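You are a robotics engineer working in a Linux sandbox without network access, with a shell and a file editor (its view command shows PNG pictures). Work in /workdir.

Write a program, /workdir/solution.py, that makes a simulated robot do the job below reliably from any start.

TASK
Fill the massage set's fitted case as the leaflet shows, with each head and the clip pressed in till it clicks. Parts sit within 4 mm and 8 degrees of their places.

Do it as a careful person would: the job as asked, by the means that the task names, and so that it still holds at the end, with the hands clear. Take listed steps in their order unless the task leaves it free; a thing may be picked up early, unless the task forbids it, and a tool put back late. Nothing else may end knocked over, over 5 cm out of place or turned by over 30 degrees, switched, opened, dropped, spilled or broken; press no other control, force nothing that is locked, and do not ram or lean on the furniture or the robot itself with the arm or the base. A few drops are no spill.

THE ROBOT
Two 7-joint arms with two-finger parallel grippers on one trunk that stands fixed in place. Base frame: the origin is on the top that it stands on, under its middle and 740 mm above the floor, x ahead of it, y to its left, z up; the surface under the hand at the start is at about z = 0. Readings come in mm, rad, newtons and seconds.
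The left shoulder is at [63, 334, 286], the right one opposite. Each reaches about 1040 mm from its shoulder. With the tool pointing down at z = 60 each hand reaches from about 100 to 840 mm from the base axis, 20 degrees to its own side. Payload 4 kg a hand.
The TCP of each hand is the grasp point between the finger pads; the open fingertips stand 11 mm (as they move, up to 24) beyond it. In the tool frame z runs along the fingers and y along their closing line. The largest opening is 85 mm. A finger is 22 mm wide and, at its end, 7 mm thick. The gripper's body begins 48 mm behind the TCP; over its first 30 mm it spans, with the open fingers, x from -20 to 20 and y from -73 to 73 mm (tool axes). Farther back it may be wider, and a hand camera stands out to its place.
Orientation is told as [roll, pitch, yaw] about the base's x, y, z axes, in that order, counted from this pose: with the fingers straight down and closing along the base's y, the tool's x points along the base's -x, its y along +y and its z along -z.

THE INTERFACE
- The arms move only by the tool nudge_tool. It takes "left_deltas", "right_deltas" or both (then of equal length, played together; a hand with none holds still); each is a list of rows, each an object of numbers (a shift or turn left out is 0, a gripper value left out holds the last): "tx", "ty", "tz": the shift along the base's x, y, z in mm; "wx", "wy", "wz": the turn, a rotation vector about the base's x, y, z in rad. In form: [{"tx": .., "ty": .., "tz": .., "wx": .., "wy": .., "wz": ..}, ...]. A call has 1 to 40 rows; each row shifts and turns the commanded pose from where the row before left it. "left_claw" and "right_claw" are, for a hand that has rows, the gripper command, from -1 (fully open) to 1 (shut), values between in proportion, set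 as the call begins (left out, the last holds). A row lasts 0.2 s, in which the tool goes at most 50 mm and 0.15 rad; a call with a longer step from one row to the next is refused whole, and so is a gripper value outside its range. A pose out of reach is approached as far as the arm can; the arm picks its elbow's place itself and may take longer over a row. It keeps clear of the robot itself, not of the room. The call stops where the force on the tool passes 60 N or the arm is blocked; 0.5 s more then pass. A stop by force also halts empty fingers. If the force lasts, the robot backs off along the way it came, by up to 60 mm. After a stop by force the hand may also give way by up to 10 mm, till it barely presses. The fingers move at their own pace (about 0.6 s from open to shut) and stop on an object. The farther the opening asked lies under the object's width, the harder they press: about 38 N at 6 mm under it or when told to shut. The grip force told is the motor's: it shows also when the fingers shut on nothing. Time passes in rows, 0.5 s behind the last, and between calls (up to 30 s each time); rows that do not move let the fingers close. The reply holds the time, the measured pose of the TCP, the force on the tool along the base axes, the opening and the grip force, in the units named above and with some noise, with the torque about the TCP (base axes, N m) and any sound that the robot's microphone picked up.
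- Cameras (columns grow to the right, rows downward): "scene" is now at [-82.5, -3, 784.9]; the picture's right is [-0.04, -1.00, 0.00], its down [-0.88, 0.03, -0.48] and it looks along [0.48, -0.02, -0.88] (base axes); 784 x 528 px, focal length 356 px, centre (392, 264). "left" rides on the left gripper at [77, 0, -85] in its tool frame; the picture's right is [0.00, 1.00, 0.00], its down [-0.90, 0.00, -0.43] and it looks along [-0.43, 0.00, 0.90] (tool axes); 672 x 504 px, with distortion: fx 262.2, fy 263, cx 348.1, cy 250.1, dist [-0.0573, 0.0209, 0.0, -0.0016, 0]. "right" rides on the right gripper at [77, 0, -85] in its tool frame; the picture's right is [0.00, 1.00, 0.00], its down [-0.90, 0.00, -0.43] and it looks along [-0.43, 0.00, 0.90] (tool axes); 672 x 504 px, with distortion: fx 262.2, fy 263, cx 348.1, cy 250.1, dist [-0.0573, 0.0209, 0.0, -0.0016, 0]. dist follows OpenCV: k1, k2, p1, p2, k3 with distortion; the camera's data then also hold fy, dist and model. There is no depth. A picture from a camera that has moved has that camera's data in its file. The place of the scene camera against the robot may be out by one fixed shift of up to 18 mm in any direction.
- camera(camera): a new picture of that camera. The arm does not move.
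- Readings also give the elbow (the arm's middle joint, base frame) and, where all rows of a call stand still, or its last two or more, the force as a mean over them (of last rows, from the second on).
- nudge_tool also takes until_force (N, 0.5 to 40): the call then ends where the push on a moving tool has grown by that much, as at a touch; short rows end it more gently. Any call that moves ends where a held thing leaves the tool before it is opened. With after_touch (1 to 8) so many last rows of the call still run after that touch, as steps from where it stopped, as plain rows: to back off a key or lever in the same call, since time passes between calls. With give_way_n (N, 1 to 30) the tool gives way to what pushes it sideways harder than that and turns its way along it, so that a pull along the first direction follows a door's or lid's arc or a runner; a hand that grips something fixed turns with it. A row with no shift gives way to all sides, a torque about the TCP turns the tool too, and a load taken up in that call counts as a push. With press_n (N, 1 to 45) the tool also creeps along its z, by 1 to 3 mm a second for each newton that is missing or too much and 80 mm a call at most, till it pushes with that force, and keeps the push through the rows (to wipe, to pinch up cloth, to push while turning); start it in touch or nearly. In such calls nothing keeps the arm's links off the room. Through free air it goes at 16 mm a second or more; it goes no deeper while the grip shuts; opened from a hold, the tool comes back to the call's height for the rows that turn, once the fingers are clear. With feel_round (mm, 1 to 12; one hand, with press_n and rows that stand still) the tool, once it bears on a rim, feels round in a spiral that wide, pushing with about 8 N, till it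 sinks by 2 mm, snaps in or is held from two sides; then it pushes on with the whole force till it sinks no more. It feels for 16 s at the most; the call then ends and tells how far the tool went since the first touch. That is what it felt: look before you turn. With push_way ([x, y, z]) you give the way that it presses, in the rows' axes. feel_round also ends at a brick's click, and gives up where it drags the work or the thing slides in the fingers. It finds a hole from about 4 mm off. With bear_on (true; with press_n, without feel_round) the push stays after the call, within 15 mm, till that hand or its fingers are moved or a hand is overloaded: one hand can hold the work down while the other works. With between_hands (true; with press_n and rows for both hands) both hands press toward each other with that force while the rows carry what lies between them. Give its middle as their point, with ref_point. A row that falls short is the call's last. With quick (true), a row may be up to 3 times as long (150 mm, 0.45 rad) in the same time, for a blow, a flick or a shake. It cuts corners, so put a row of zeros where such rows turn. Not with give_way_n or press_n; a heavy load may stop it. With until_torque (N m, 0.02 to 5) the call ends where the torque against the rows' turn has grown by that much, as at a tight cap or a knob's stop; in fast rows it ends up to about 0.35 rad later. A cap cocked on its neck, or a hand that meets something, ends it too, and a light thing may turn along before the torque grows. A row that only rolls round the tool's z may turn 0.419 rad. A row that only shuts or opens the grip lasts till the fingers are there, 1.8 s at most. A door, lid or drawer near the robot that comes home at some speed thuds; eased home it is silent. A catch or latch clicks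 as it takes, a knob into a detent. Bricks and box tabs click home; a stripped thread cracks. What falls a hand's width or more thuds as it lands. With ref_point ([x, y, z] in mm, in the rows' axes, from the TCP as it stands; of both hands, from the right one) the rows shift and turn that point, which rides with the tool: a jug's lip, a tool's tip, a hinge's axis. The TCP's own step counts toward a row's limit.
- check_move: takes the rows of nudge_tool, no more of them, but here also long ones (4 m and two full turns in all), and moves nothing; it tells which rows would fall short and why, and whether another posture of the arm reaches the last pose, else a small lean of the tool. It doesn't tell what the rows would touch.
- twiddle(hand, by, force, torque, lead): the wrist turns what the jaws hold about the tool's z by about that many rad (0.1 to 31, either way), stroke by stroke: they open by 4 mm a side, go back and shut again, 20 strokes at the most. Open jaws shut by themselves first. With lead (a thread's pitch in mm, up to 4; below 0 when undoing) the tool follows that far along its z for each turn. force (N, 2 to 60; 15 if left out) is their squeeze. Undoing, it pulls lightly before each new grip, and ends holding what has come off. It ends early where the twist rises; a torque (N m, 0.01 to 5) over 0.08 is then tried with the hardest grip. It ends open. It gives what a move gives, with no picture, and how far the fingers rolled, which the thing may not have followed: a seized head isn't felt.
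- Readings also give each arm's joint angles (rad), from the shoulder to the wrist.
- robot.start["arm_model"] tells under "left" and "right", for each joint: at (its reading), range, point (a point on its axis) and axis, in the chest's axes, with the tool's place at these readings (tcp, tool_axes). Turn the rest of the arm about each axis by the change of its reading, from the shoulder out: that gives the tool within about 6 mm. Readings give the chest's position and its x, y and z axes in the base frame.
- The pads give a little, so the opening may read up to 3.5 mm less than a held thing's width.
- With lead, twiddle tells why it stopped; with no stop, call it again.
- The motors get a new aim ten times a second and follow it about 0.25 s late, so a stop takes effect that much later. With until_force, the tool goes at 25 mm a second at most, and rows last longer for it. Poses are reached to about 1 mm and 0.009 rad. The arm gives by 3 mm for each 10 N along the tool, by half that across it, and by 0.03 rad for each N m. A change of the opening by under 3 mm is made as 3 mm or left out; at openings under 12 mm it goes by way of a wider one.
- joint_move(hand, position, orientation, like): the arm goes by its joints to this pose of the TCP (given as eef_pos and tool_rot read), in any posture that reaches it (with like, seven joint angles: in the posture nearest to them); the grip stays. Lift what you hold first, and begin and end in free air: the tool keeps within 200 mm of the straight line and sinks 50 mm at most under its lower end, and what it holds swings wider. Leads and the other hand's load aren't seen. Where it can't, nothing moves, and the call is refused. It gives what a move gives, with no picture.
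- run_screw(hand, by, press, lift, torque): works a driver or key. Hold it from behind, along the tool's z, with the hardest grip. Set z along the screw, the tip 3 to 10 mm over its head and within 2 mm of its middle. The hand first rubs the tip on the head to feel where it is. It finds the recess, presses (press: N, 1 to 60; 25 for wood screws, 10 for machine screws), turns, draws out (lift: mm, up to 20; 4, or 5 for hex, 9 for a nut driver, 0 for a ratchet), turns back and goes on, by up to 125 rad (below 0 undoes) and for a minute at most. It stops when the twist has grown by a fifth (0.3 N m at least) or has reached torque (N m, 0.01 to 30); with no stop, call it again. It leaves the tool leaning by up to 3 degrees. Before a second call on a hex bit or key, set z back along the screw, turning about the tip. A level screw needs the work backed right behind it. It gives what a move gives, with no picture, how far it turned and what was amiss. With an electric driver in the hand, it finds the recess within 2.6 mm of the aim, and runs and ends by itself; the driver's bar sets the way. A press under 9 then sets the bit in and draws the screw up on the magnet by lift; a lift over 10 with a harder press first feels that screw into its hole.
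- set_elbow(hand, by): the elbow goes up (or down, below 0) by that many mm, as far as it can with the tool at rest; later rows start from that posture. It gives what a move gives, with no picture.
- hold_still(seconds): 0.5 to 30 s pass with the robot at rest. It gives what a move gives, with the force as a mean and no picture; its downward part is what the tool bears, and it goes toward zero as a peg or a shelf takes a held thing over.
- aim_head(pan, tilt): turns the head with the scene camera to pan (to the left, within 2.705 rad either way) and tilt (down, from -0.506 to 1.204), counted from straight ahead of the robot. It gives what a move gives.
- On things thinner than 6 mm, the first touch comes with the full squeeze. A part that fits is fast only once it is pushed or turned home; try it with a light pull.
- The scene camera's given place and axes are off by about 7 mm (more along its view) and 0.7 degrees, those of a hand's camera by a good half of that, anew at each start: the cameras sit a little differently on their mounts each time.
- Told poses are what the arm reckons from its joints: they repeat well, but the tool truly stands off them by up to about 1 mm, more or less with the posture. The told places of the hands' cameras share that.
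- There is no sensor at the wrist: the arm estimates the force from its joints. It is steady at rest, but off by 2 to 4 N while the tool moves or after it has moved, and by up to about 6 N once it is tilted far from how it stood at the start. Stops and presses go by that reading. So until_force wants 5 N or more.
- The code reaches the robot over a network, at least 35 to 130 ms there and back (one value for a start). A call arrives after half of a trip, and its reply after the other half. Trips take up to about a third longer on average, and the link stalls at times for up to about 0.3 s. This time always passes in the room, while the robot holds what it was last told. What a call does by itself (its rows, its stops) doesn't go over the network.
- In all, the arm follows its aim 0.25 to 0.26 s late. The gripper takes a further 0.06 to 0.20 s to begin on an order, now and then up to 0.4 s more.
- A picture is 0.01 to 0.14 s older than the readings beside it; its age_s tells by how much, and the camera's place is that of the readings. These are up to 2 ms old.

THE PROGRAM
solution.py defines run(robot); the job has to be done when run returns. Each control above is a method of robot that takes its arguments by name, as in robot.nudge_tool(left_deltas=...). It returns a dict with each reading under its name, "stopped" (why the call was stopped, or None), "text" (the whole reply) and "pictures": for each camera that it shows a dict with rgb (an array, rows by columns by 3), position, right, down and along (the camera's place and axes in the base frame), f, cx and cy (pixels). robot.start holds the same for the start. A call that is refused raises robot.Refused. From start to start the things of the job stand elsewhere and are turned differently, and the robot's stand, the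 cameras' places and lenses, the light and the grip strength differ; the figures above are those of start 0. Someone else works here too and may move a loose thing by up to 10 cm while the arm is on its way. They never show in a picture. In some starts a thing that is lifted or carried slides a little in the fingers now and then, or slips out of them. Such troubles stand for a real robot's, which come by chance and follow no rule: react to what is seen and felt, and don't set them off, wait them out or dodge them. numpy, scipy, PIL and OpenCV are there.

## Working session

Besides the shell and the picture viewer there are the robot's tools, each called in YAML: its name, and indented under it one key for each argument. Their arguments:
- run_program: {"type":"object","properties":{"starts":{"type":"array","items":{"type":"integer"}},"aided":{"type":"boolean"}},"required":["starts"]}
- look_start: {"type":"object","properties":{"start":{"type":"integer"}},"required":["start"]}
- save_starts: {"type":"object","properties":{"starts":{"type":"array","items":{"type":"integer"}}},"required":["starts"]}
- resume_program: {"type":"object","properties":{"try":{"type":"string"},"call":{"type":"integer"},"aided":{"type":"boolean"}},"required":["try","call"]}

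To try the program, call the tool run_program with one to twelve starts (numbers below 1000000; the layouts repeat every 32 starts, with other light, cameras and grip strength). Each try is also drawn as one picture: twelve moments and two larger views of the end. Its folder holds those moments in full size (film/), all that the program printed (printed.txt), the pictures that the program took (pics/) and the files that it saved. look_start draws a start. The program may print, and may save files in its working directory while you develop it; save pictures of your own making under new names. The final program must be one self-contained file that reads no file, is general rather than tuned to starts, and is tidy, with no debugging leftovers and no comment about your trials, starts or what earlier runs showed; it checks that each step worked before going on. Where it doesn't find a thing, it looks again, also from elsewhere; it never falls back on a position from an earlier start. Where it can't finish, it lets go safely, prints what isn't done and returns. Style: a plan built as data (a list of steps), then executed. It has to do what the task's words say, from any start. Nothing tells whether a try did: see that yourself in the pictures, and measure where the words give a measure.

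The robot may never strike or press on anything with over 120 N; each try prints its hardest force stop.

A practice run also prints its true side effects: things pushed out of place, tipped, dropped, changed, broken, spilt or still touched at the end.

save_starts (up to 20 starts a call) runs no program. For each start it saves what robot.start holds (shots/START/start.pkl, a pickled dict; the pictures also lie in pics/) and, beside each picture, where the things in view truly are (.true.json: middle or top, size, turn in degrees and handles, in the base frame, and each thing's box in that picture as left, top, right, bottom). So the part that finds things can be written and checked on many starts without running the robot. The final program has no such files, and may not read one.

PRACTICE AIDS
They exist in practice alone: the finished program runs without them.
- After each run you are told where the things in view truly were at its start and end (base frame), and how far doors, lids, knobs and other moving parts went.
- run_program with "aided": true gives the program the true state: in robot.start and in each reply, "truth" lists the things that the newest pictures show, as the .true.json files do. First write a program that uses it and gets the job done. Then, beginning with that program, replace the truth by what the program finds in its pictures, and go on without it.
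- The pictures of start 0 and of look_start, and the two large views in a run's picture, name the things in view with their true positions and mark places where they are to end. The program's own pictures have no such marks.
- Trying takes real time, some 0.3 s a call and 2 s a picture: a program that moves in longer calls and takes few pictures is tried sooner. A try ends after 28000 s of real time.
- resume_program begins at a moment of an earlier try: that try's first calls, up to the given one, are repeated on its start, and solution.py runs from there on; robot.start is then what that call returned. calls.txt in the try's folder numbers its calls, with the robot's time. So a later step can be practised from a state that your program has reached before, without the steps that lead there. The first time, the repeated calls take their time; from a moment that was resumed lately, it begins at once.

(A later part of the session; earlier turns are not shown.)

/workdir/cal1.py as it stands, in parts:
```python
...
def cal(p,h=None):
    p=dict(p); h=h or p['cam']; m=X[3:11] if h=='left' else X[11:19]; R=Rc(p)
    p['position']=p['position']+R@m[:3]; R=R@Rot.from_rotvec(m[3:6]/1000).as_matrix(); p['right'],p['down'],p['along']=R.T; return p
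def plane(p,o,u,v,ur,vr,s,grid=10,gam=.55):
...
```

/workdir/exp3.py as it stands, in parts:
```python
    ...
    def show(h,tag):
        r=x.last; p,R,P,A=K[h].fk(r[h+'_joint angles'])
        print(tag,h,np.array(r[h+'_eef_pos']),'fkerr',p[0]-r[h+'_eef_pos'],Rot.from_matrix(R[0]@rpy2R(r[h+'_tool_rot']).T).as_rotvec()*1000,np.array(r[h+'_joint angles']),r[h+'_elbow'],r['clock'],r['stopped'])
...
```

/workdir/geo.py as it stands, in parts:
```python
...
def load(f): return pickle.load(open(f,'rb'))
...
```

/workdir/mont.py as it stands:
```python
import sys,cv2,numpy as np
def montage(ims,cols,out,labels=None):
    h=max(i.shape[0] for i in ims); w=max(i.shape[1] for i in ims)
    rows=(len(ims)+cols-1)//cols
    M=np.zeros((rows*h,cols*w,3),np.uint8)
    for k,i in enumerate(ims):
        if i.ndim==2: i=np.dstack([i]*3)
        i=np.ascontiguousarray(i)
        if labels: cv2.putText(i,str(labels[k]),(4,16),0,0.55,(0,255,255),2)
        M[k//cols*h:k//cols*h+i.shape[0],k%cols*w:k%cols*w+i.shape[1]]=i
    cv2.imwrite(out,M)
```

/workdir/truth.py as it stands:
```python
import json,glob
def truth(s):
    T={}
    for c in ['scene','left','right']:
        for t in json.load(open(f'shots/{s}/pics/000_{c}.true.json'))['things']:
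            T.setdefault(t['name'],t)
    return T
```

View /workdir/tmp/a.png

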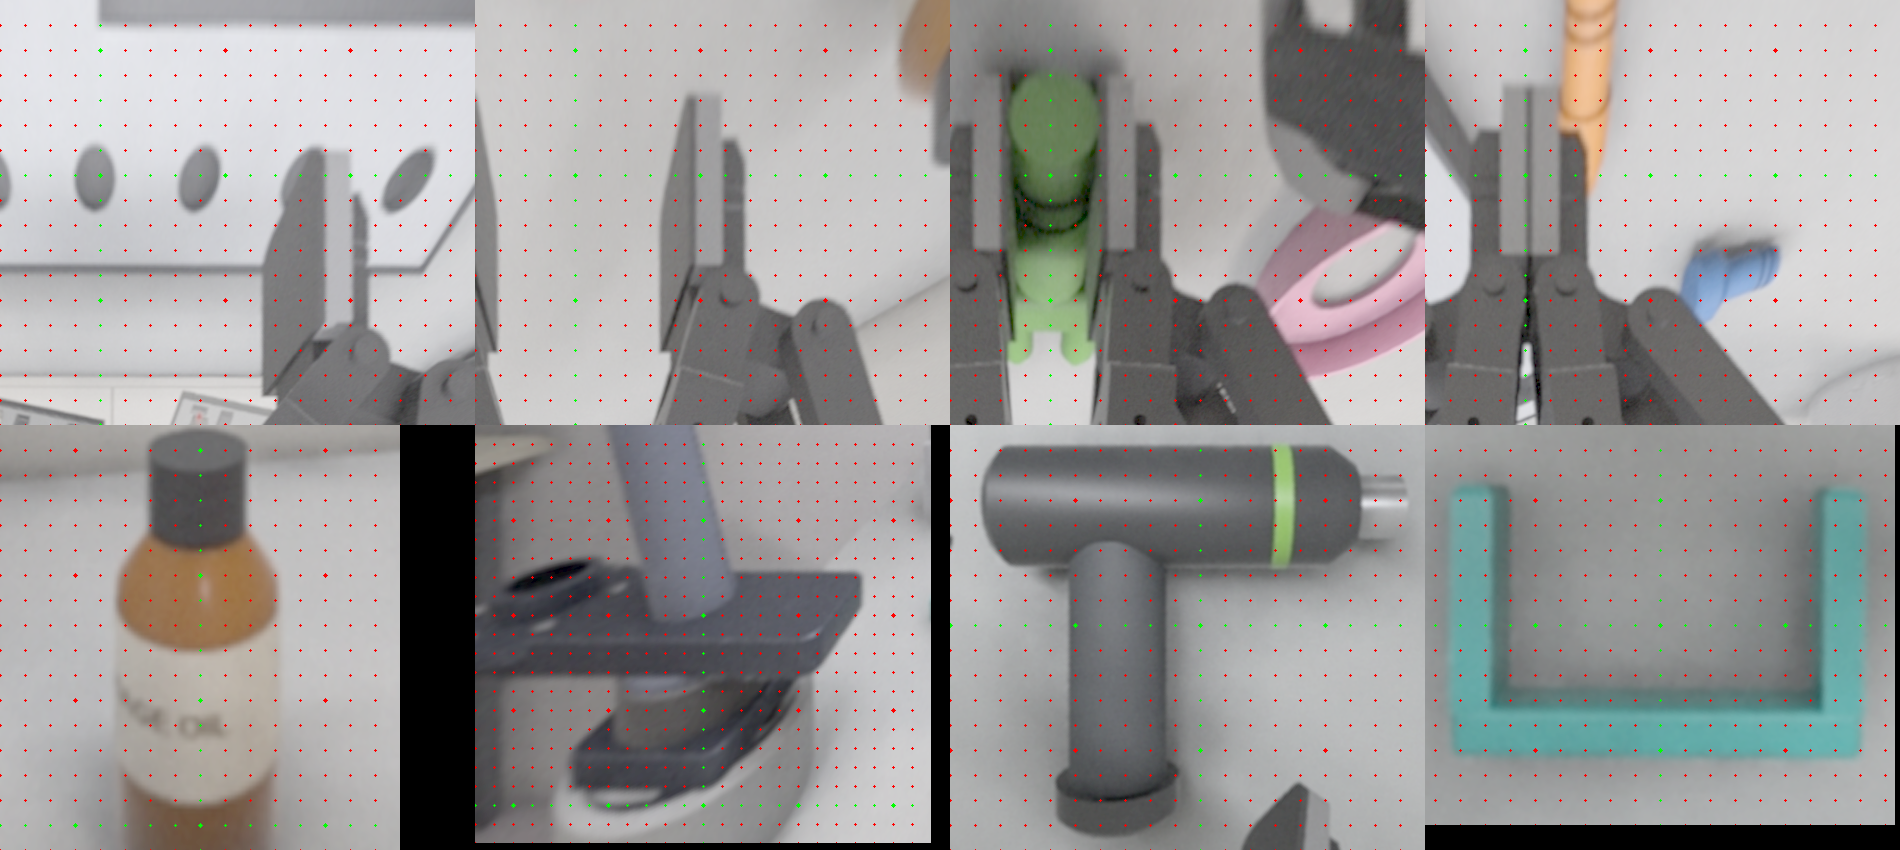

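```bash
cd /workdir; mkdir -p src
cat > src/1_geometry.py <<'E'
"""Fills the massage set's fitted case in the leaflet's order.

Parts and case are found by fitting 3D models to the camera pictures. The gun, battery, charger
and bottle are laid in from above. The heads and the clip lie on their sides: one hand lifts them
and passes them to the other, which holds them upright and presses them in till they click.
Lengths are in mm; poses are 4 x 4 matrices in the base frame unless named otherwise.
"""
from dataclasses import dataclass, field
from functools import lru_cache
from itertools import product

import cv2
import numpy as np
from scipy.spatial.transform import Rotation

# The leaflet's steps; the heads of one step, and the last two parts, may come in any order.
PLAN = [
    ("lay", "gun"),
    ("press", "clip"),
    ("press", "ball"), ("press", "flat"), ("press", "bullet"), ("press", "fork"),
    ("press", "cushion"), ("press", "wedge"), ("press", "dome"),
    ("lay", "battery"),
    ("lay", "charger"), ("lay", "bottle"),
]


class Trouble(Exception):
    """A step did not go as planned."""


# ---------------------------------------------------------------------------- geometry

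def pose(position=(0, 0, 0), axes=np.eye(3)):
    T = np.eye(4)
    T[:3, :3], T[:3, 3] = axes, position
    return T


def shift(x=0.0, y=0.0, z=0.0):
    return pose((x, y, z))


def turn(axis, degrees):
    return pose(axes=Rotation.from_euler(axis, degrees, degrees=True).as_matrix())


def twist(vector):
    """The pose that shifts by vector[:3] and turns by the rotation vector vector[3:]."""
    return pose(vector[:3], Rotation.from_rotvec(vector[3:]).as_matrix())


def untwist(T):
    return np.r_[T[:3, 3], Rotation.from_matrix(T[:3, :3]).as_rotvec()]


def inverse(T):
    return pose(-T[:3, :3].T @ T[:3, 3], T[:3, :3].T)


def carry(T, points):
    return np.asarray(points, float) @ T[:3, :3].T + T[:3, 3]


def unit(v):
    return v / np.maximum(np.linalg.norm(v, axis=-1, keepdims=True), 1e-9)


def squared_up(axes):
    u, _, v = np.linalg.svd(np.asarray(axes, float))
    return u @ v


def apart(A, B):
    """Distance (mm) and angle (degrees) between two poses."""
    d = untwist(inverse(A) @ B)
    return np.linalg.norm(d[:3]), np.degrees(np.linalg.norm(d[3:]))


def angle_between(a, b):
    return np.degrees(np.arccos(np.clip(unit(a) @ unit(b), -1, 1)))


def between(A, B, share):
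    return pose(A[:3, 3] + share * (B[:3, 3] - A[:3, 3]),
                A[:3, :3] @ Rotation.from_rotvec(share * untwist(inverse(A) @ B)[3:]).as_matrix())


@dataclass
class Box:
    """A box about the origin of its frame, grown by a radius."""
    frame: np.ndarray
    half: np.ndarray
    radius: float = 0.0

    def moved(self, T):
        return Box(T @ self.frame, self.half, self.radius)

    def distance(self, points):
        beyond = np.abs((points - self.frame[:3, 3]) @ self.frame[:3, :3]) - self.half
        inside = np.minimum(beyond.max(-1), 0)
        return np.linalg.norm(np.maximum(beyond, 0), axis=-1) + inside - self.radius

    def hides(self, eye, points, grow):
        """Which of the points lie behind the box, seen from the eye."""
        start = (eye - self.frame[:3, 3]) @ self.frame[:3, :3]
        way = (points - eye) @ self.frame[:3, :3] + 1e-9
        half = self.half + self.radius + grow
        a, b = (-half - start) / way, (half - start) / way
        enter, leave = np.minimum(a, b).max(-1), np.maximum(a, b).min(-1)
        return (enter < leave) & (enter > 0) & (enter < 1 - 2 * grow / np.linalg.norm(way, axis=-1))

    def skin(self, pitch):
        """Points spread over the surface."""
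        half = self.half + self.radius
        ticks = [np.linspace(-h, h, int(np.ceil(2 * h / pitch)) + 1) for h in half]
        grid = np.stack(np.meshgrid(*ticks), -1).reshape(-1, 3)
        return carry(self.frame, grid[(np.abs(grid) > half - 1e-6).any(1)])


def box(x, y, z, radius=0.0):
    low, high = np.sort(np.array([x, y, z], float)).T
    return Box(pose((low + high) / 2), (high - low) / 2, radius)


def capsule(a, b, radius):
    a, b = np.asarray(a, float), np.asarray(b, float)
    axes = Rotation.align_vectors([b - a], [[0, 0, 1]])[0].as_matrix()
    return Box(pose((a + b) / 2, axes), np.array([0, 0, np.linalg.norm(b - a) / 2]), radius)


def clearance(points, radii, boxes):
    """The least distance from the balls (..., n, 3) to any of the boxes, per set of balls."""
    least = np.full(points.shape[:-2], 200.0)
    flat = points.reshape(-1, 3)
    middle = (flat.min(0) + flat.max(0)) / 2
    span = np.linalg.norm(flat.max(0) - middle) + np.max(radii)
    for b in boxes:
        if b.distance(middle) - span < 60:
            least = np.minimum(least, (b.distance(points) - radii).min(-1))
    return least


E
cat > src/2_models.py <<'E'
# ---------------------------------------------------------------------------- the things

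FOAM_TOP = 30.0
DARK, WHITE = "dark", "white"  # a piece's colour is one of these, a hue in degrees, or None


def lathe(*profile):
    """The convex solid got by turning the (radius, z) pairs about z."""
    a = np.linspace(0, 2 * np.pi, 32, endpoint=False)
    return np.vstack([np.c_[r * np.cos(a), r * np.sin(a), np.full(len(a), z)] for r, z in profile])


def block(x, y, z, rounding=0.0):
    corners = np.array(list(product(x, y, z)), float)
    if not rounding:
        return corners
    outward = np.sign(corners - corners.mean(0))
    ways = unit(np.array([w for w in product((0, 1, 2), repeat=3) if any(w)], float))
    return (corners[:, None] + rounding * outward[:, None] * (ways - 1)).reshape(-1, 3)


def painted(colour, *solids):
    return [(solid, colour) for solid in solids]


@dataclass
class Grip:
    """A way to hold a part, in its frame: the pads close along `across` on the point `at`."""
    at: tuple
    across: tuple
    width: float
    depth: float  # how far the fingertips reach past that point
    rolls: bool = False  # round there, so that the fingers may come from any side


@dataclass
class Part:
    """A part in its own frame: z points up as it sits in the case, from its lowest point."""
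    pieces: list
    place: np.ndarray  # in the case's frame
    turns: int  # how many turns about z look the same; 0 if it is round
    top_grips: list  # from above when it is upright
    side_grips: list = field(default_factory=list)  # when it lies on its side
    rests: list = field(default_factory=lambda: [np.eye(4)])  # the ways in which it can lie

    def __post_init__(self):
        self.cloud = np.vstack([solid for solid, _ in self.pieces])
        self.middle = (self.cloud.min(0) + self.cloud.max(0)) / 2
        self.size = np.linalg.norm(self.cloud - self.middle, axis=1).max()
        self.boxes = [box(*zip(solid.min(0), solid.max(0))) for solid, _ in self.pieces]
        self.colours = list(dict.fromkeys(c for _, c in self.pieces if c is not None))

    def resting(self, xy, yaw, rest, level=0.0):
        """Its pose with the middle over xy, lying on a surface at that level."""
        T = turn("z", yaw) @ rest @ pose(-self.middle)
        return shift(xy[0], xy[1], level - carry(T, self.cloud)[:, 2].min()) @ T

    def places(self, case):
        """All poses in which it sits in its place."""
        n = self.turns or 4
        return [case @ self.place @ turn("z", 360 * k / n) for k in range(n)]


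def head(hole, colour, tilt, width, solids, turns=0):
    stem = lathe((8.6, 0), (10, 1.4), (10, 31))
    return Part(painted(colour, stem, *solids), shift(-153 + 51 * hole, 82, 10) @ turn("z", 90), turns,
                top_grips=[Grip((0, 0, 44), (1, 0, 0), width, 14)],
                side_grips=[Grip((0, 0, 10), (0, 1, 0), 20, 11, rolls=True)],
                rests=[turn("y", 90 - tilt), np.eye(4)])


def along(axis, solid, x=0, y=0, z=0):
    """A turned solid laid along x or y."""
    return carry(shift(x, y, z) @ (turn("y", 90) if axis == "x" else turn("x", -90)), solid)


ON_ITS_SIDE = turn("y", 90)
PRONG = lathe((6, 38), (6, 59), (2.8, 66))
PARTS = {
    "gun": Part(
        painted(DARK, along("x", lathe((19, -77.5), (24, -73), (24, 29)), y=48, z=24),
                along("x", lathe((24, 37), (24, 50), (16, 62)), y=48, z=24),
                along("y", lathe((19, -60), (19, 40)), x=-32.5, z=24),
                along("y", lathe((24, -72), (24, -60)), x=-32.5, z=24))
        + painted(None, along("x", lathe((24, 29), (24, 37)), y=48, z=24),
                  along("x", lathe((12, 62), (12, 77.5)), y=48, z=24)),
        shift(-79.7, -28, 14), 1,
        [Grip((-32.5, 4, 24), (1, 0, 0), 38, 6), Grip((6, 48, 24), (0, 1, 0), 48, 6)]),
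    "clip": Part(
        painted(178, block((-10, 10), (-41, 41), (45, 54)), block((-10, 10), (-41, -33), (0, 54)),
                block((-10, 10), (33, 41), (0, 54))),
        shift(-112.1, -45, 14) @ turn("z", 90), 2,
        top_grips=[Grip((0, 0, 50), (1, 0, 0), 20, 3)],
        side_grips=[Grip((0, y, 16), (0, 1, 0), 8, 7) for y in (-37, 37)],
        rests=[ON_ITS_SIDE, np.eye(4)]),
    "ball": head(0, DARK, 12, 38, [lathe(*[(19 * np.sin(a), 47 - 19 * np.cos(a))
                                           for a in np.linspace(0.1, 3.1, 18)])]),
    "flat": head(1, 218, 12, 36, [lathe((11, 30), (18, 37), (18, 50), (16, 52))]),
    "bullet": head(2, 23, 0, 24, [lathe((12, 30), (12, 46), (10.7, 53), (8, 60), (2, 68))]),
    "fork": head(3, 103, -2.5, 18, [block((-9, 9), (-18, 18), (30, 44), 4), PRONG + (0, 12, 0),
                                    PRONG - (0, 12, 0)], turns=2),
    "cushion": head(4, 2, 0, 35, [lathe((11, 30), (17.5, 35), (17.5, 42)), lathe((15, 42), (15, 46)),
                                  lathe((17.5, 46), (17.5, 53), (8, 58))]),
    "wedge": head(5, 46, 0, 22, [np.vstack([block((-11, 11), (-11, 11), (30, 30)),
                                            block((-11, 11), (-17, 17), (36, 47)),
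                                            block((-2, 2), (-17, 17), (66, 66))])], turns=2),
    "dome": head(6, 270, 9, 30, [lathe((11, 30), (15, 34), (15, 44), (7, 51))]),
    "battery": Part(
        painted(DARK, block((-17.5, 17.5), (-46, 46), (0, 35), 4)), shift(41, -49, 14), 2,
        [Grip((0, 0, 27), (1, 0, 0), 35, 8)]),
    "charger": Part(
        painted(WHITE, block((-22.5, 22.5), (-14.5, 14.5), (0, 45), 3))
        + painted(None, *[lathe((2, 45), (2, 64)) + (x, 0, 0) for x in (-9.5, 9.5)]),
        shift(125, -78, 14), 2,
        [Grip((0, 0, 35), (0, 1, 0), 29, 12), Grip((0, 0, 35), (1, 0, 0), 45, 12)]),
    "bottle": Part(
        painted(25, lathe((16, 0), (16, 13)), lathe((16, 43), (16, 47), (10, 59)))
        + painted(DARK, lathe((9.7, 59), (9.7, 75))) + painted(None, lathe((16, 13), (16, 43))),
        shift(125, -5, 14), 0,
        [Grip((0, 0, 38), (1, 0, 0), 32, 14)]),
}


def rectangle(x, y, width, height):
    return np.array([(-1, -1), (1, -1), (1, 1), (-1, 1)]) * (width / 2, height / 2) + (x, y)


def circle(x, y, radius):
    a = np.linspace(0, 2 * np.pi, 24, endpoint=False)
    return np.c_[x + radius * np.cos(a), y + radius * np.sin(a)]


# The light foam's outline and its dark pockets, in the case's frame.
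FOAM = rectangle(0, 0, 372, 222)
POCKETS = [circle(-153 + 51 * k, 82, 10.4) for k in range(7)] + [
    np.array([(-159, -5.5), (-137.7, -5.5), (-137.7, -101.6), (-86.6, -101.6), (-86.6, -5.5),
              (-0.5, -5.5), (-0.5, 45.6), (-159, 45.6)]),
    rectangle(41, -49.1, 38.2, 95.2), rectangle(125.1, -78.1, 48.1, 32), circle(125.1, -5, 17.2),
    rectangle(-149.2, -45.1, 9.2, 21.2), rectangle(-75.1, -45.1, 9.2, 21.2)]
CASE_BOX = box((-190, 190), (-115, 115), (0, FOAM_TOP))


def foam_edges():
    """Points on the foam's edges, and the ways from them into the foam."""
    points, ways = [], []
    for corners, side in [(FOAM, -1)] + [(pocket, 1) for pocket in POCKETS]:
        for a, b in zip(corners, np.roll(corners, -1, 0)):
            length = np.linalg.norm(b - a)
            shares = np.linspace(3 / length, 1 - 3 / length, int(length / 6) + 1) if length > 7 else [0.5]
            for share in shares:
                points.append((*(a + share * (b - a)), FOAM_TOP))
                ways.append((side * (b[1] - a[1]) / length, side * (a[0] - b[0]) / length, 0))
    return np.array(points), np.array(ways)


FOAM_EDGES = foam_edges()


E
cat > src/3_vision.py <<'E'
# ---------------------------------------------------------------------------- pictures

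class View:
    """A picture with its camera, and the boxes that stand in its way."""

    def __init__(self, picture, camera, fix, blockers):
        self.camera, self.blockers = camera, blockers
        self.told = camera_pose(picture)
        self.eye = self.told @ fix
        self.focus = np.array([picture["f"], picture.get("fy", picture["f"])], float)
        self.centre = np.array([picture["cx"], picture["cy"]], float)
        self.bend = np.array(picture.get("dist", np.zeros(5)), float)
        rgb = np.asarray(picture["rgb"], np.float32)
        some = rgb[::4, ::4].reshape(-1, 3) + 1
        some = some[some.mean(1) > 0.6 * np.percentile(some.mean(1), 80)]
        cast = np.median(some / some.mean(1, keepdims=True), 0) * np.median(some.mean(1))
        self.rgb = (rgb / cast).astype(np.float32)  # the table comes out near (1, 1, 1)
        self.grey = cv2.GaussianBlur(self.rgb.mean(2), (0, 0), 0.6)
        self.made = {}

    def project(self, points):
        local = (np.asarray(points, float) - self.eye[:3, 3]) @ self.eye[:3, :3]
        x, y = np.moveaxis(np.clip(local[..., :2] / np.maximum(local[..., 2:], 1), -4, 4), -1, 0)
        k1, k2, p1, p2, k3 = self.bend
        r2 = x * x + y * y
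        radial = 1 + r2 * (k1 + r2 * (k2 + r2 * k3))
        return np.stack([x * radial + 2 * p1 * x * y + p2 * (r2 + 2 * x * x),
                         y * radial + p1 * (r2 + 2 * y * y) + 2 * p2 * x * y], -1) * self.focus + self.centre

    def ground(self, pixels, level):
        """The points at that height that the pixels show."""
        flat = (np.asarray(pixels, float).reshape(-1, 1, 2) - self.centre) / self.focus
        flat = cv2.undistortPoints(flat, np.eye(3), self.bend).reshape(-1, 2)
        rays = np.c_[flat, np.ones(len(flat))] @ self.eye[:3, :3].T
        points = self.eye[:3, 3] + rays * ((level - self.eye[2, 3]) / np.minimum(rays[:, 2:], -1e-3))
        return points.reshape(np.shape(pixels)[:-1] + (3,))

    def scale(self, point):
        """Pixels for each mm at that point."""
        return self.focus[0] / max((point - self.eye[:3, 3]) @ self.eye[:3, 2], 1)

    def sees(self, points, others=(), grow=1.5):
        pixels = self.project(points)
        seen = ((pixels > 3) & (pixels < np.array(self.grey.shape[::-1]) - 4)).all(-1)
        for b in (*self.blockers, *others):
            seen[seen] = ~b.hides(self.eye[:3, 3], points[seen], grow)
        return seen

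    def cue(self, colour):
        """A picture that is high where that colour is, in proportion."""
        if colour == WHITE:
            return self.grey
        if colour == DARK:
            return -self.grey
        if ("cue", colour) not in self.made:
            pure = cv2.cvtColor(np.float32([[[colour, 1, 1]]]), cv2.COLOR_HSV2RGB)[0, 0]
            way = unit(pure - pure.mean())
            aside = np.cross(way, unit(np.ones(3))).astype(np.float32)
            smooth = cv2.GaussianBlur(self.rgb, (0, 0), 0.6)
            self.made["cue", colour] = np.maximum(smooth @ way - 1.2 * np.abs(smooth @ aside), 0) * 1.6
        return self.made["cue", colour]

    def mask(self, colour):
        """1 where the picture has that colour; with None, any colour that isn't the table's."""
        if ("mask", colour) not in self.made:
            hue, strength, value = cv2.split(cv2.cvtColor(cv2.GaussianBlur(self.rgb, (0, 0), 0.7),
                                                          cv2.COLOR_RGB2HSV))
            if colour == WHITE:
                mask = (self.grey > 1.13 * self.backdrop(45)) & (strength < 0.2)
            elif colour == DARK:
                mask = (value < 0.58 * np.clip(self.backdrop(125), 0.75, 1.15)) & (strength * value < 0.12)
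            elif colour is None:
                mask = (self.mask(DARK) > 0) | ((strength > 0.3) & (value > 0.2))
            else:
                off = np.abs((hue - colour + 180) % 360 - 180)
                mask = (off < (11 if colour < 60 else 22)) & (strength > 0.3) & (strength * value > 0.07)
            self.made["mask", colour] = mask.astype(np.float32)
        return self.made["mask", colour]

    def backdrop(self, span):
        """The usual brightness within that span of pixels."""
        small = np.clip(self.grey[::4, ::4] * 120, 0, 255).astype(np.uint8)
        usual = cv2.medianBlur(small, span // 4 * 2 + 1).astype(np.float32) / 120
        return cv2.resize(usual, self.grey.shape[::-1])


def camera_pose(picture):
    axes = np.column_stack([picture[k] for k in ("right", "down", "along")])
    return pose(picture["position"], squared_up(axes))


def sample(image, pixels, how=cv2.INTER_LINEAR):
    grid = np.asarray(pixels, np.float32).reshape(len(pixels), -1, 2)
    if not grid.size:
        return np.zeros(np.shape(pixels)[:-1], np.float32)
    return cv2.remap(image, grid, None, how, borderMode=cv2.BORDER_REPLICATE).reshape(np.shape(pixels)[:-1])


def steps_along(image, pixels, ways, reach):
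    """Where the image falls most steeply along each way: the offset, and by how much."""
    offsets = np.arange(-reach - 1.5, reach + 1.6, 0.25)
    lines = sample(image, pixels[:, None] + ways[:, None] * offsets[:, None], cv2.INTER_CUBIC)
    fall = lines[:, :-8] - lines[:, 8:]
    offsets = offsets[4:-4]
    best = (fall * (1 - 0.4 * (offsets / reach) ** 2))[:, 1:-1].argmax(1) + 1
    rows = np.arange(len(best))
    for _ in range(2):
        best = np.clip(best + np.stack([fall[rows, best + k] for k in (-1, 0, 1)]).argmax(0) - 1,
                       1, len(offsets) - 2)
    a, b, c = (fall[rows, best + k] for k in (-1, 0, 1))
    return offsets[best] + 0.25 * np.clip(0.5 * (c - a) / np.maximum(2 * b - a - c, 1e-6), -1, 1), b


@dataclass
class Edges:
    """Points of a model's outline in one view, with how far outside them the true edge lies."""
    view: View
    points: np.ndarray
    ways: np.ndarray
    offsets: np.ndarray
    falls: np.ndarray

    def slopes(self, frame):
        """How the offsets shrink as the model shifts and turns in that frame."""
        here = self.view.project(self.points)
        push = np.stack([((self.view.project(self.points + 0.1 * axis) - here) * self.ways).sum(1) * 10
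                         for axis in frame[:3, :3].T], 1)
        return np.c_[push, np.cross(carry(inverse(frame), self.points), push)]

    def weights(self, reach):
        sure = np.clip((self.falls - 0.03) / 0.08, 0, 1)
        return sure / (1 + (self.offsets / max(0.3 * reach, 0.5)) ** 2) ** 1.5

    def matched(self):
        return (self.falls > 0.045) & (np.abs(self.offsets) < 1.3)


def case_edges(case, view, reach, others=()):
    points, inward = carry(case, FOAM_EDGES[0]), FOAM_EDGES[1] @ case[:3, :3].T
    seen = view.sees(points + (0, 0, 0.5), others, grow=3)
    points, inward = points[seen], inward[seen]
    pixels = view.project(points)
    edge = unit(view.project(points + 0.1 * np.cross(inward, (0, 0, 1))) - pixels)
    ways = np.c_[edge[:, 1], -edge[:, 0]]
    ways *= np.sign(((pixels - view.project(points + 0.1 * inward)) * ways).sum(1))[:, None]
    return Edges(view, points, ways, *steps_along(view.cue(WHITE), pixels, ways, reach))


def hulls(part, T, view):
    """Each piece's outline in the picture: its corners there and in space."""
    for solid, colour in part.pieces:
        points = carry(T, solid)
        pixels = view.project(points)
        order = cv2.convexHull(pixels.astype(np.float32), returnPoints=False)[:, 0]
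        yield pixels[order], points[order], colour


def part_edges(part, T, view, reach, others=()):
    shapes = list(hulls(part, T, view))
    sides = [np.roll(pixels, -1, 0) - pixels for pixels, _, _ in shapes]
    normals = [unit(np.c_[side[:, 1], -side[:, 0]]) for side in sides]
    found = []
    for k, (pixels, corners, colour) in enumerate(shapes):
        if colour is None:
            continue
        run = np.r_[0, np.cumsum(np.linalg.norm(sides[k], axis=1) + 1e-9)]
        marks = np.arange(0.5, run[-1], max(2.0, run[-1] / 150))
        side = np.searchsorted(run, marks) - 1
        share = ((marks - run[side]) / np.diff(run)[side])[:, None]
        points = corners[side] * (1 - share) + np.roll(corners, -1, 0)[side] * share
        spots, ways = view.project(points), normals[k][side]
        free = view.sees(points, others)
        for j, (other, _, _) in enumerate(shapes):
            if j != k:
                free &= (((spots + 1.5 * ways)[:, None] - other) * normals[j]).sum(2).max(1) > 0.3
        found.append((points[free], ways[free], *steps_along(view.cue(colour), spots[free], ways[free], reach)))
    return Edges(view, *map(np.concatenate, zip(*found)))


@dataclass
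class Fit:
    pose: np.ndarray
    share: float  # of the outline in sight that lies on an edge
    count: int  # of such points

    def good(self, share=0.6, count=25):
        return self.share >= share and self.count >= count


def fit(edges_of, T, views, frame, slack, reaches):
    """Moves a model from the pose T onto its edges in the views.

    It may shift (mm) and turn (degrees) by about `slack` along and about the axes of `frame`.
    Later views may stand off against the first by the arms' small errors.
    """
    stiffness = 1 / np.r_[slack[:3], np.radians(slack[3:]), [0.7] * 3 * (len(views) - 1)] ** 2
    moved = np.zeros(len(stiffness))

    def measure(reach):
        for k, view in enumerate(views):
            off = np.r_[moved[3 * k + 3:3 * k + 6], 0, 0, 0] if k else np.zeros(6)
            yield edges_of(frame @ twist(moved[:6] + off) @ inverse(frame) @ T, view, reach)

    for reach in reaches:
        normal, pull = np.diag(stiffness), -stiffness * moved
        for k, edges in enumerate(measure(reach)):
            slopes = np.zeros((len(edges.points), len(moved)))
            slopes[:, :6] = edges.slopes(frame @ pose(moved[:3]))
            if k:
                slopes[:, 3 * k + 3:3 * k + 6] = slopes[:, :3]
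            weighted = slopes.T * edges.weights(reach)
            normal, pull = normal + weighted @ slopes, pull + weighted @ edges.offsets
        moved += np.linalg.solve(normal, pull)
    matched = np.concatenate([edges.matched() for edges in measure(2.5)])
    return Fit(frame @ twist(moved[:6]) @ inverse(frame) @ T, matched.sum() / max(len(matched), 1), matched.sum())


ON_A_SURFACE = np.array([20, 20, 0.3, 0.1, 0.1, 20])


def fit_case(case, views, others=(), reaches=(7, 5, 3, 2, 2)):
    return fit(lambda T, view, reach: case_edges(T, view, reach, others), case, views, case,
               ON_A_SURFACE, reaches)


def fit_part(part, T, views, slack=ON_A_SURFACE, axes=np.eye(3), others=(), reaches=(7, 5, 3, 2, 2), pivot=None):
    frame = pose(carry(T, part.middle) if pivot is None else pivot, axes)
    return fit(lambda T, view, reach: part_edges(part, T, view, reach, others), T, views, frame, slack, reaches)


E
cat > t_models.py <<'E'
exec(''.join(open(f'src/{f}').read() for f in ['1_geometry.py','2_models.py','3_vision.py']))
import pickle,glob
from mont import montage
from truth import truth
np.set_printoptions(precision=2,suppress=True,linewidth=200)
X=np.load('tmp/x007.npy'); FIX={'left':twist(np.r_[X[3:6],X[6:9]/1000]),'right':twist(np.r_[X[11:14],X[14:17]/1000])}
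def V(f,h=None):
    p=pickle.load(open(f,'rb')); h=h or p['cam']; return View(p,h,FIX[h],[])
def overlay(part,T,v,z=4,size=400):
    e=part_edges(part,T,v,2.5); c=v.project(carry(T,part.middle)); z=min(z,size/2.3/part.size/v.scale(carry(T,part.middle)))
    M=np.array([[z,0,size/2-c[0]*z],[0,z,size/2-c[1]*z]]); im=cv2.warpAffine(np.clip(v.rgb[...,::-1]**.7*160,0,255).astype(np.uint8),M,(size,size),flags=cv2.INTER_CUBIC)
    for q,m in zip(v.project(e.points),e.matched()): cv2.circle(im,tuple(np.round(M@[*q,1]).astype(int)),1,(255,255,255) if m else (255,0,255),-1)
    return im
if __name__=='__main__':
    T1=truth(1); ims=[]
    L=[('ball','005_start1/p005_ball','right',180),('bullet','005_start1/p006_bullet','right',180),('flat','005_start1/p007_flat','right',108),('cushion','005_start1/p008_cushion','right',180),('fork','005_start1/p009_fork','right',270),('wedge','005_start1/p010_wedge','right',270),('dome','005_start1/p011_dome','right',180),('charger','005_start1/p012_charger','right',0),('gun','009_start1/p011_gun',None,0),('battery','009_start1/p012_pack',None,0),('clip','005_start1/p016_clip','left',270),('bottle','009_start1/p008_bottle',None,0),('charger','009_start1/p009_fork',None,0),('fork','009_start1/p009_fork',None,270),('cushion','009_start1/p009_fork',None,180),('wedge','007_start1/p015_hoB',None,270)]
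    for n,f,h,off in L:
        t=[t for k,t in T1.items() if n in k.split()][0]; part=PARTS[n]; v=V(f'runs/{f}.pkl',h)
        T=part.resting(t['centre'],t['yaw']+off,part.rests[0]); F=fit_part(part,T,[v])
        print(n,carry(F.pose,part.middle)-t['centre'],apart(T,F.pose)[1].round(1),round(F.share,2),F.count); ims.append(overlay(part,F.pose,v))
    montage(ims,4,'tmp/a.png')
E
python3 t_models.py
```

```text
ball [0.52 0.55 0.57] 0.1 0.97 134
bullet [-0.58  0.32  0.03] 0.3 0.93 117
flat [0.31 0.69 0.23] 1.3 0.89 111
cushion [ 0.32  0.82 -0.46] 0.3 1.0 114
fork [-0.34  0.69 -0.17] 0.1 0.97 151
wedge [ 0.32 -0.1   0.32] 0.0 1.0 148
dome [ 0.09 -0.08 -0.3 ] 0.2 0.97 110
charger [-0.65 -0.04 -0.02] 0.3 1.0 97
gun [ 0.55 -0.3  -0.55] 0.1 0.91 248
battery [-0.52  0.87 -0.87] 0.5 0.92 138
clip [0.94 0.26 0.22] 0.5 0.89 251
bottle [ 1.4   0.33 -0.44] 3.5 0.93 114
charger [-1.32 -0.01  0.51] 0.2 0.53 70
fork [ 1.39  0.59 -0.06] 0.5 0.87 148Traceback (most recent call last):
  File "/workdir/t_models.py", line 19, in <module>
    T=part.resting(t['centre'],t['yaw']+off,part.rests[0]); F=fit_part(part,T,[v])
                                                              ~~~~~~~~^^^^^^^^^^^^
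  File "<string>", line 528, in fit_part
  File "<string>", line 506, in fit
  File "<string>", line 502, in measure
  File "<string>", line 528, in <lambda>
  File "<string>", line 476, in part_edges
  File "<string>", line 402, in steps_along
  File "<string>", line 393, in sample
ValueError: cannot reshape array of size 0 into shape (0,newaxis,2)
```

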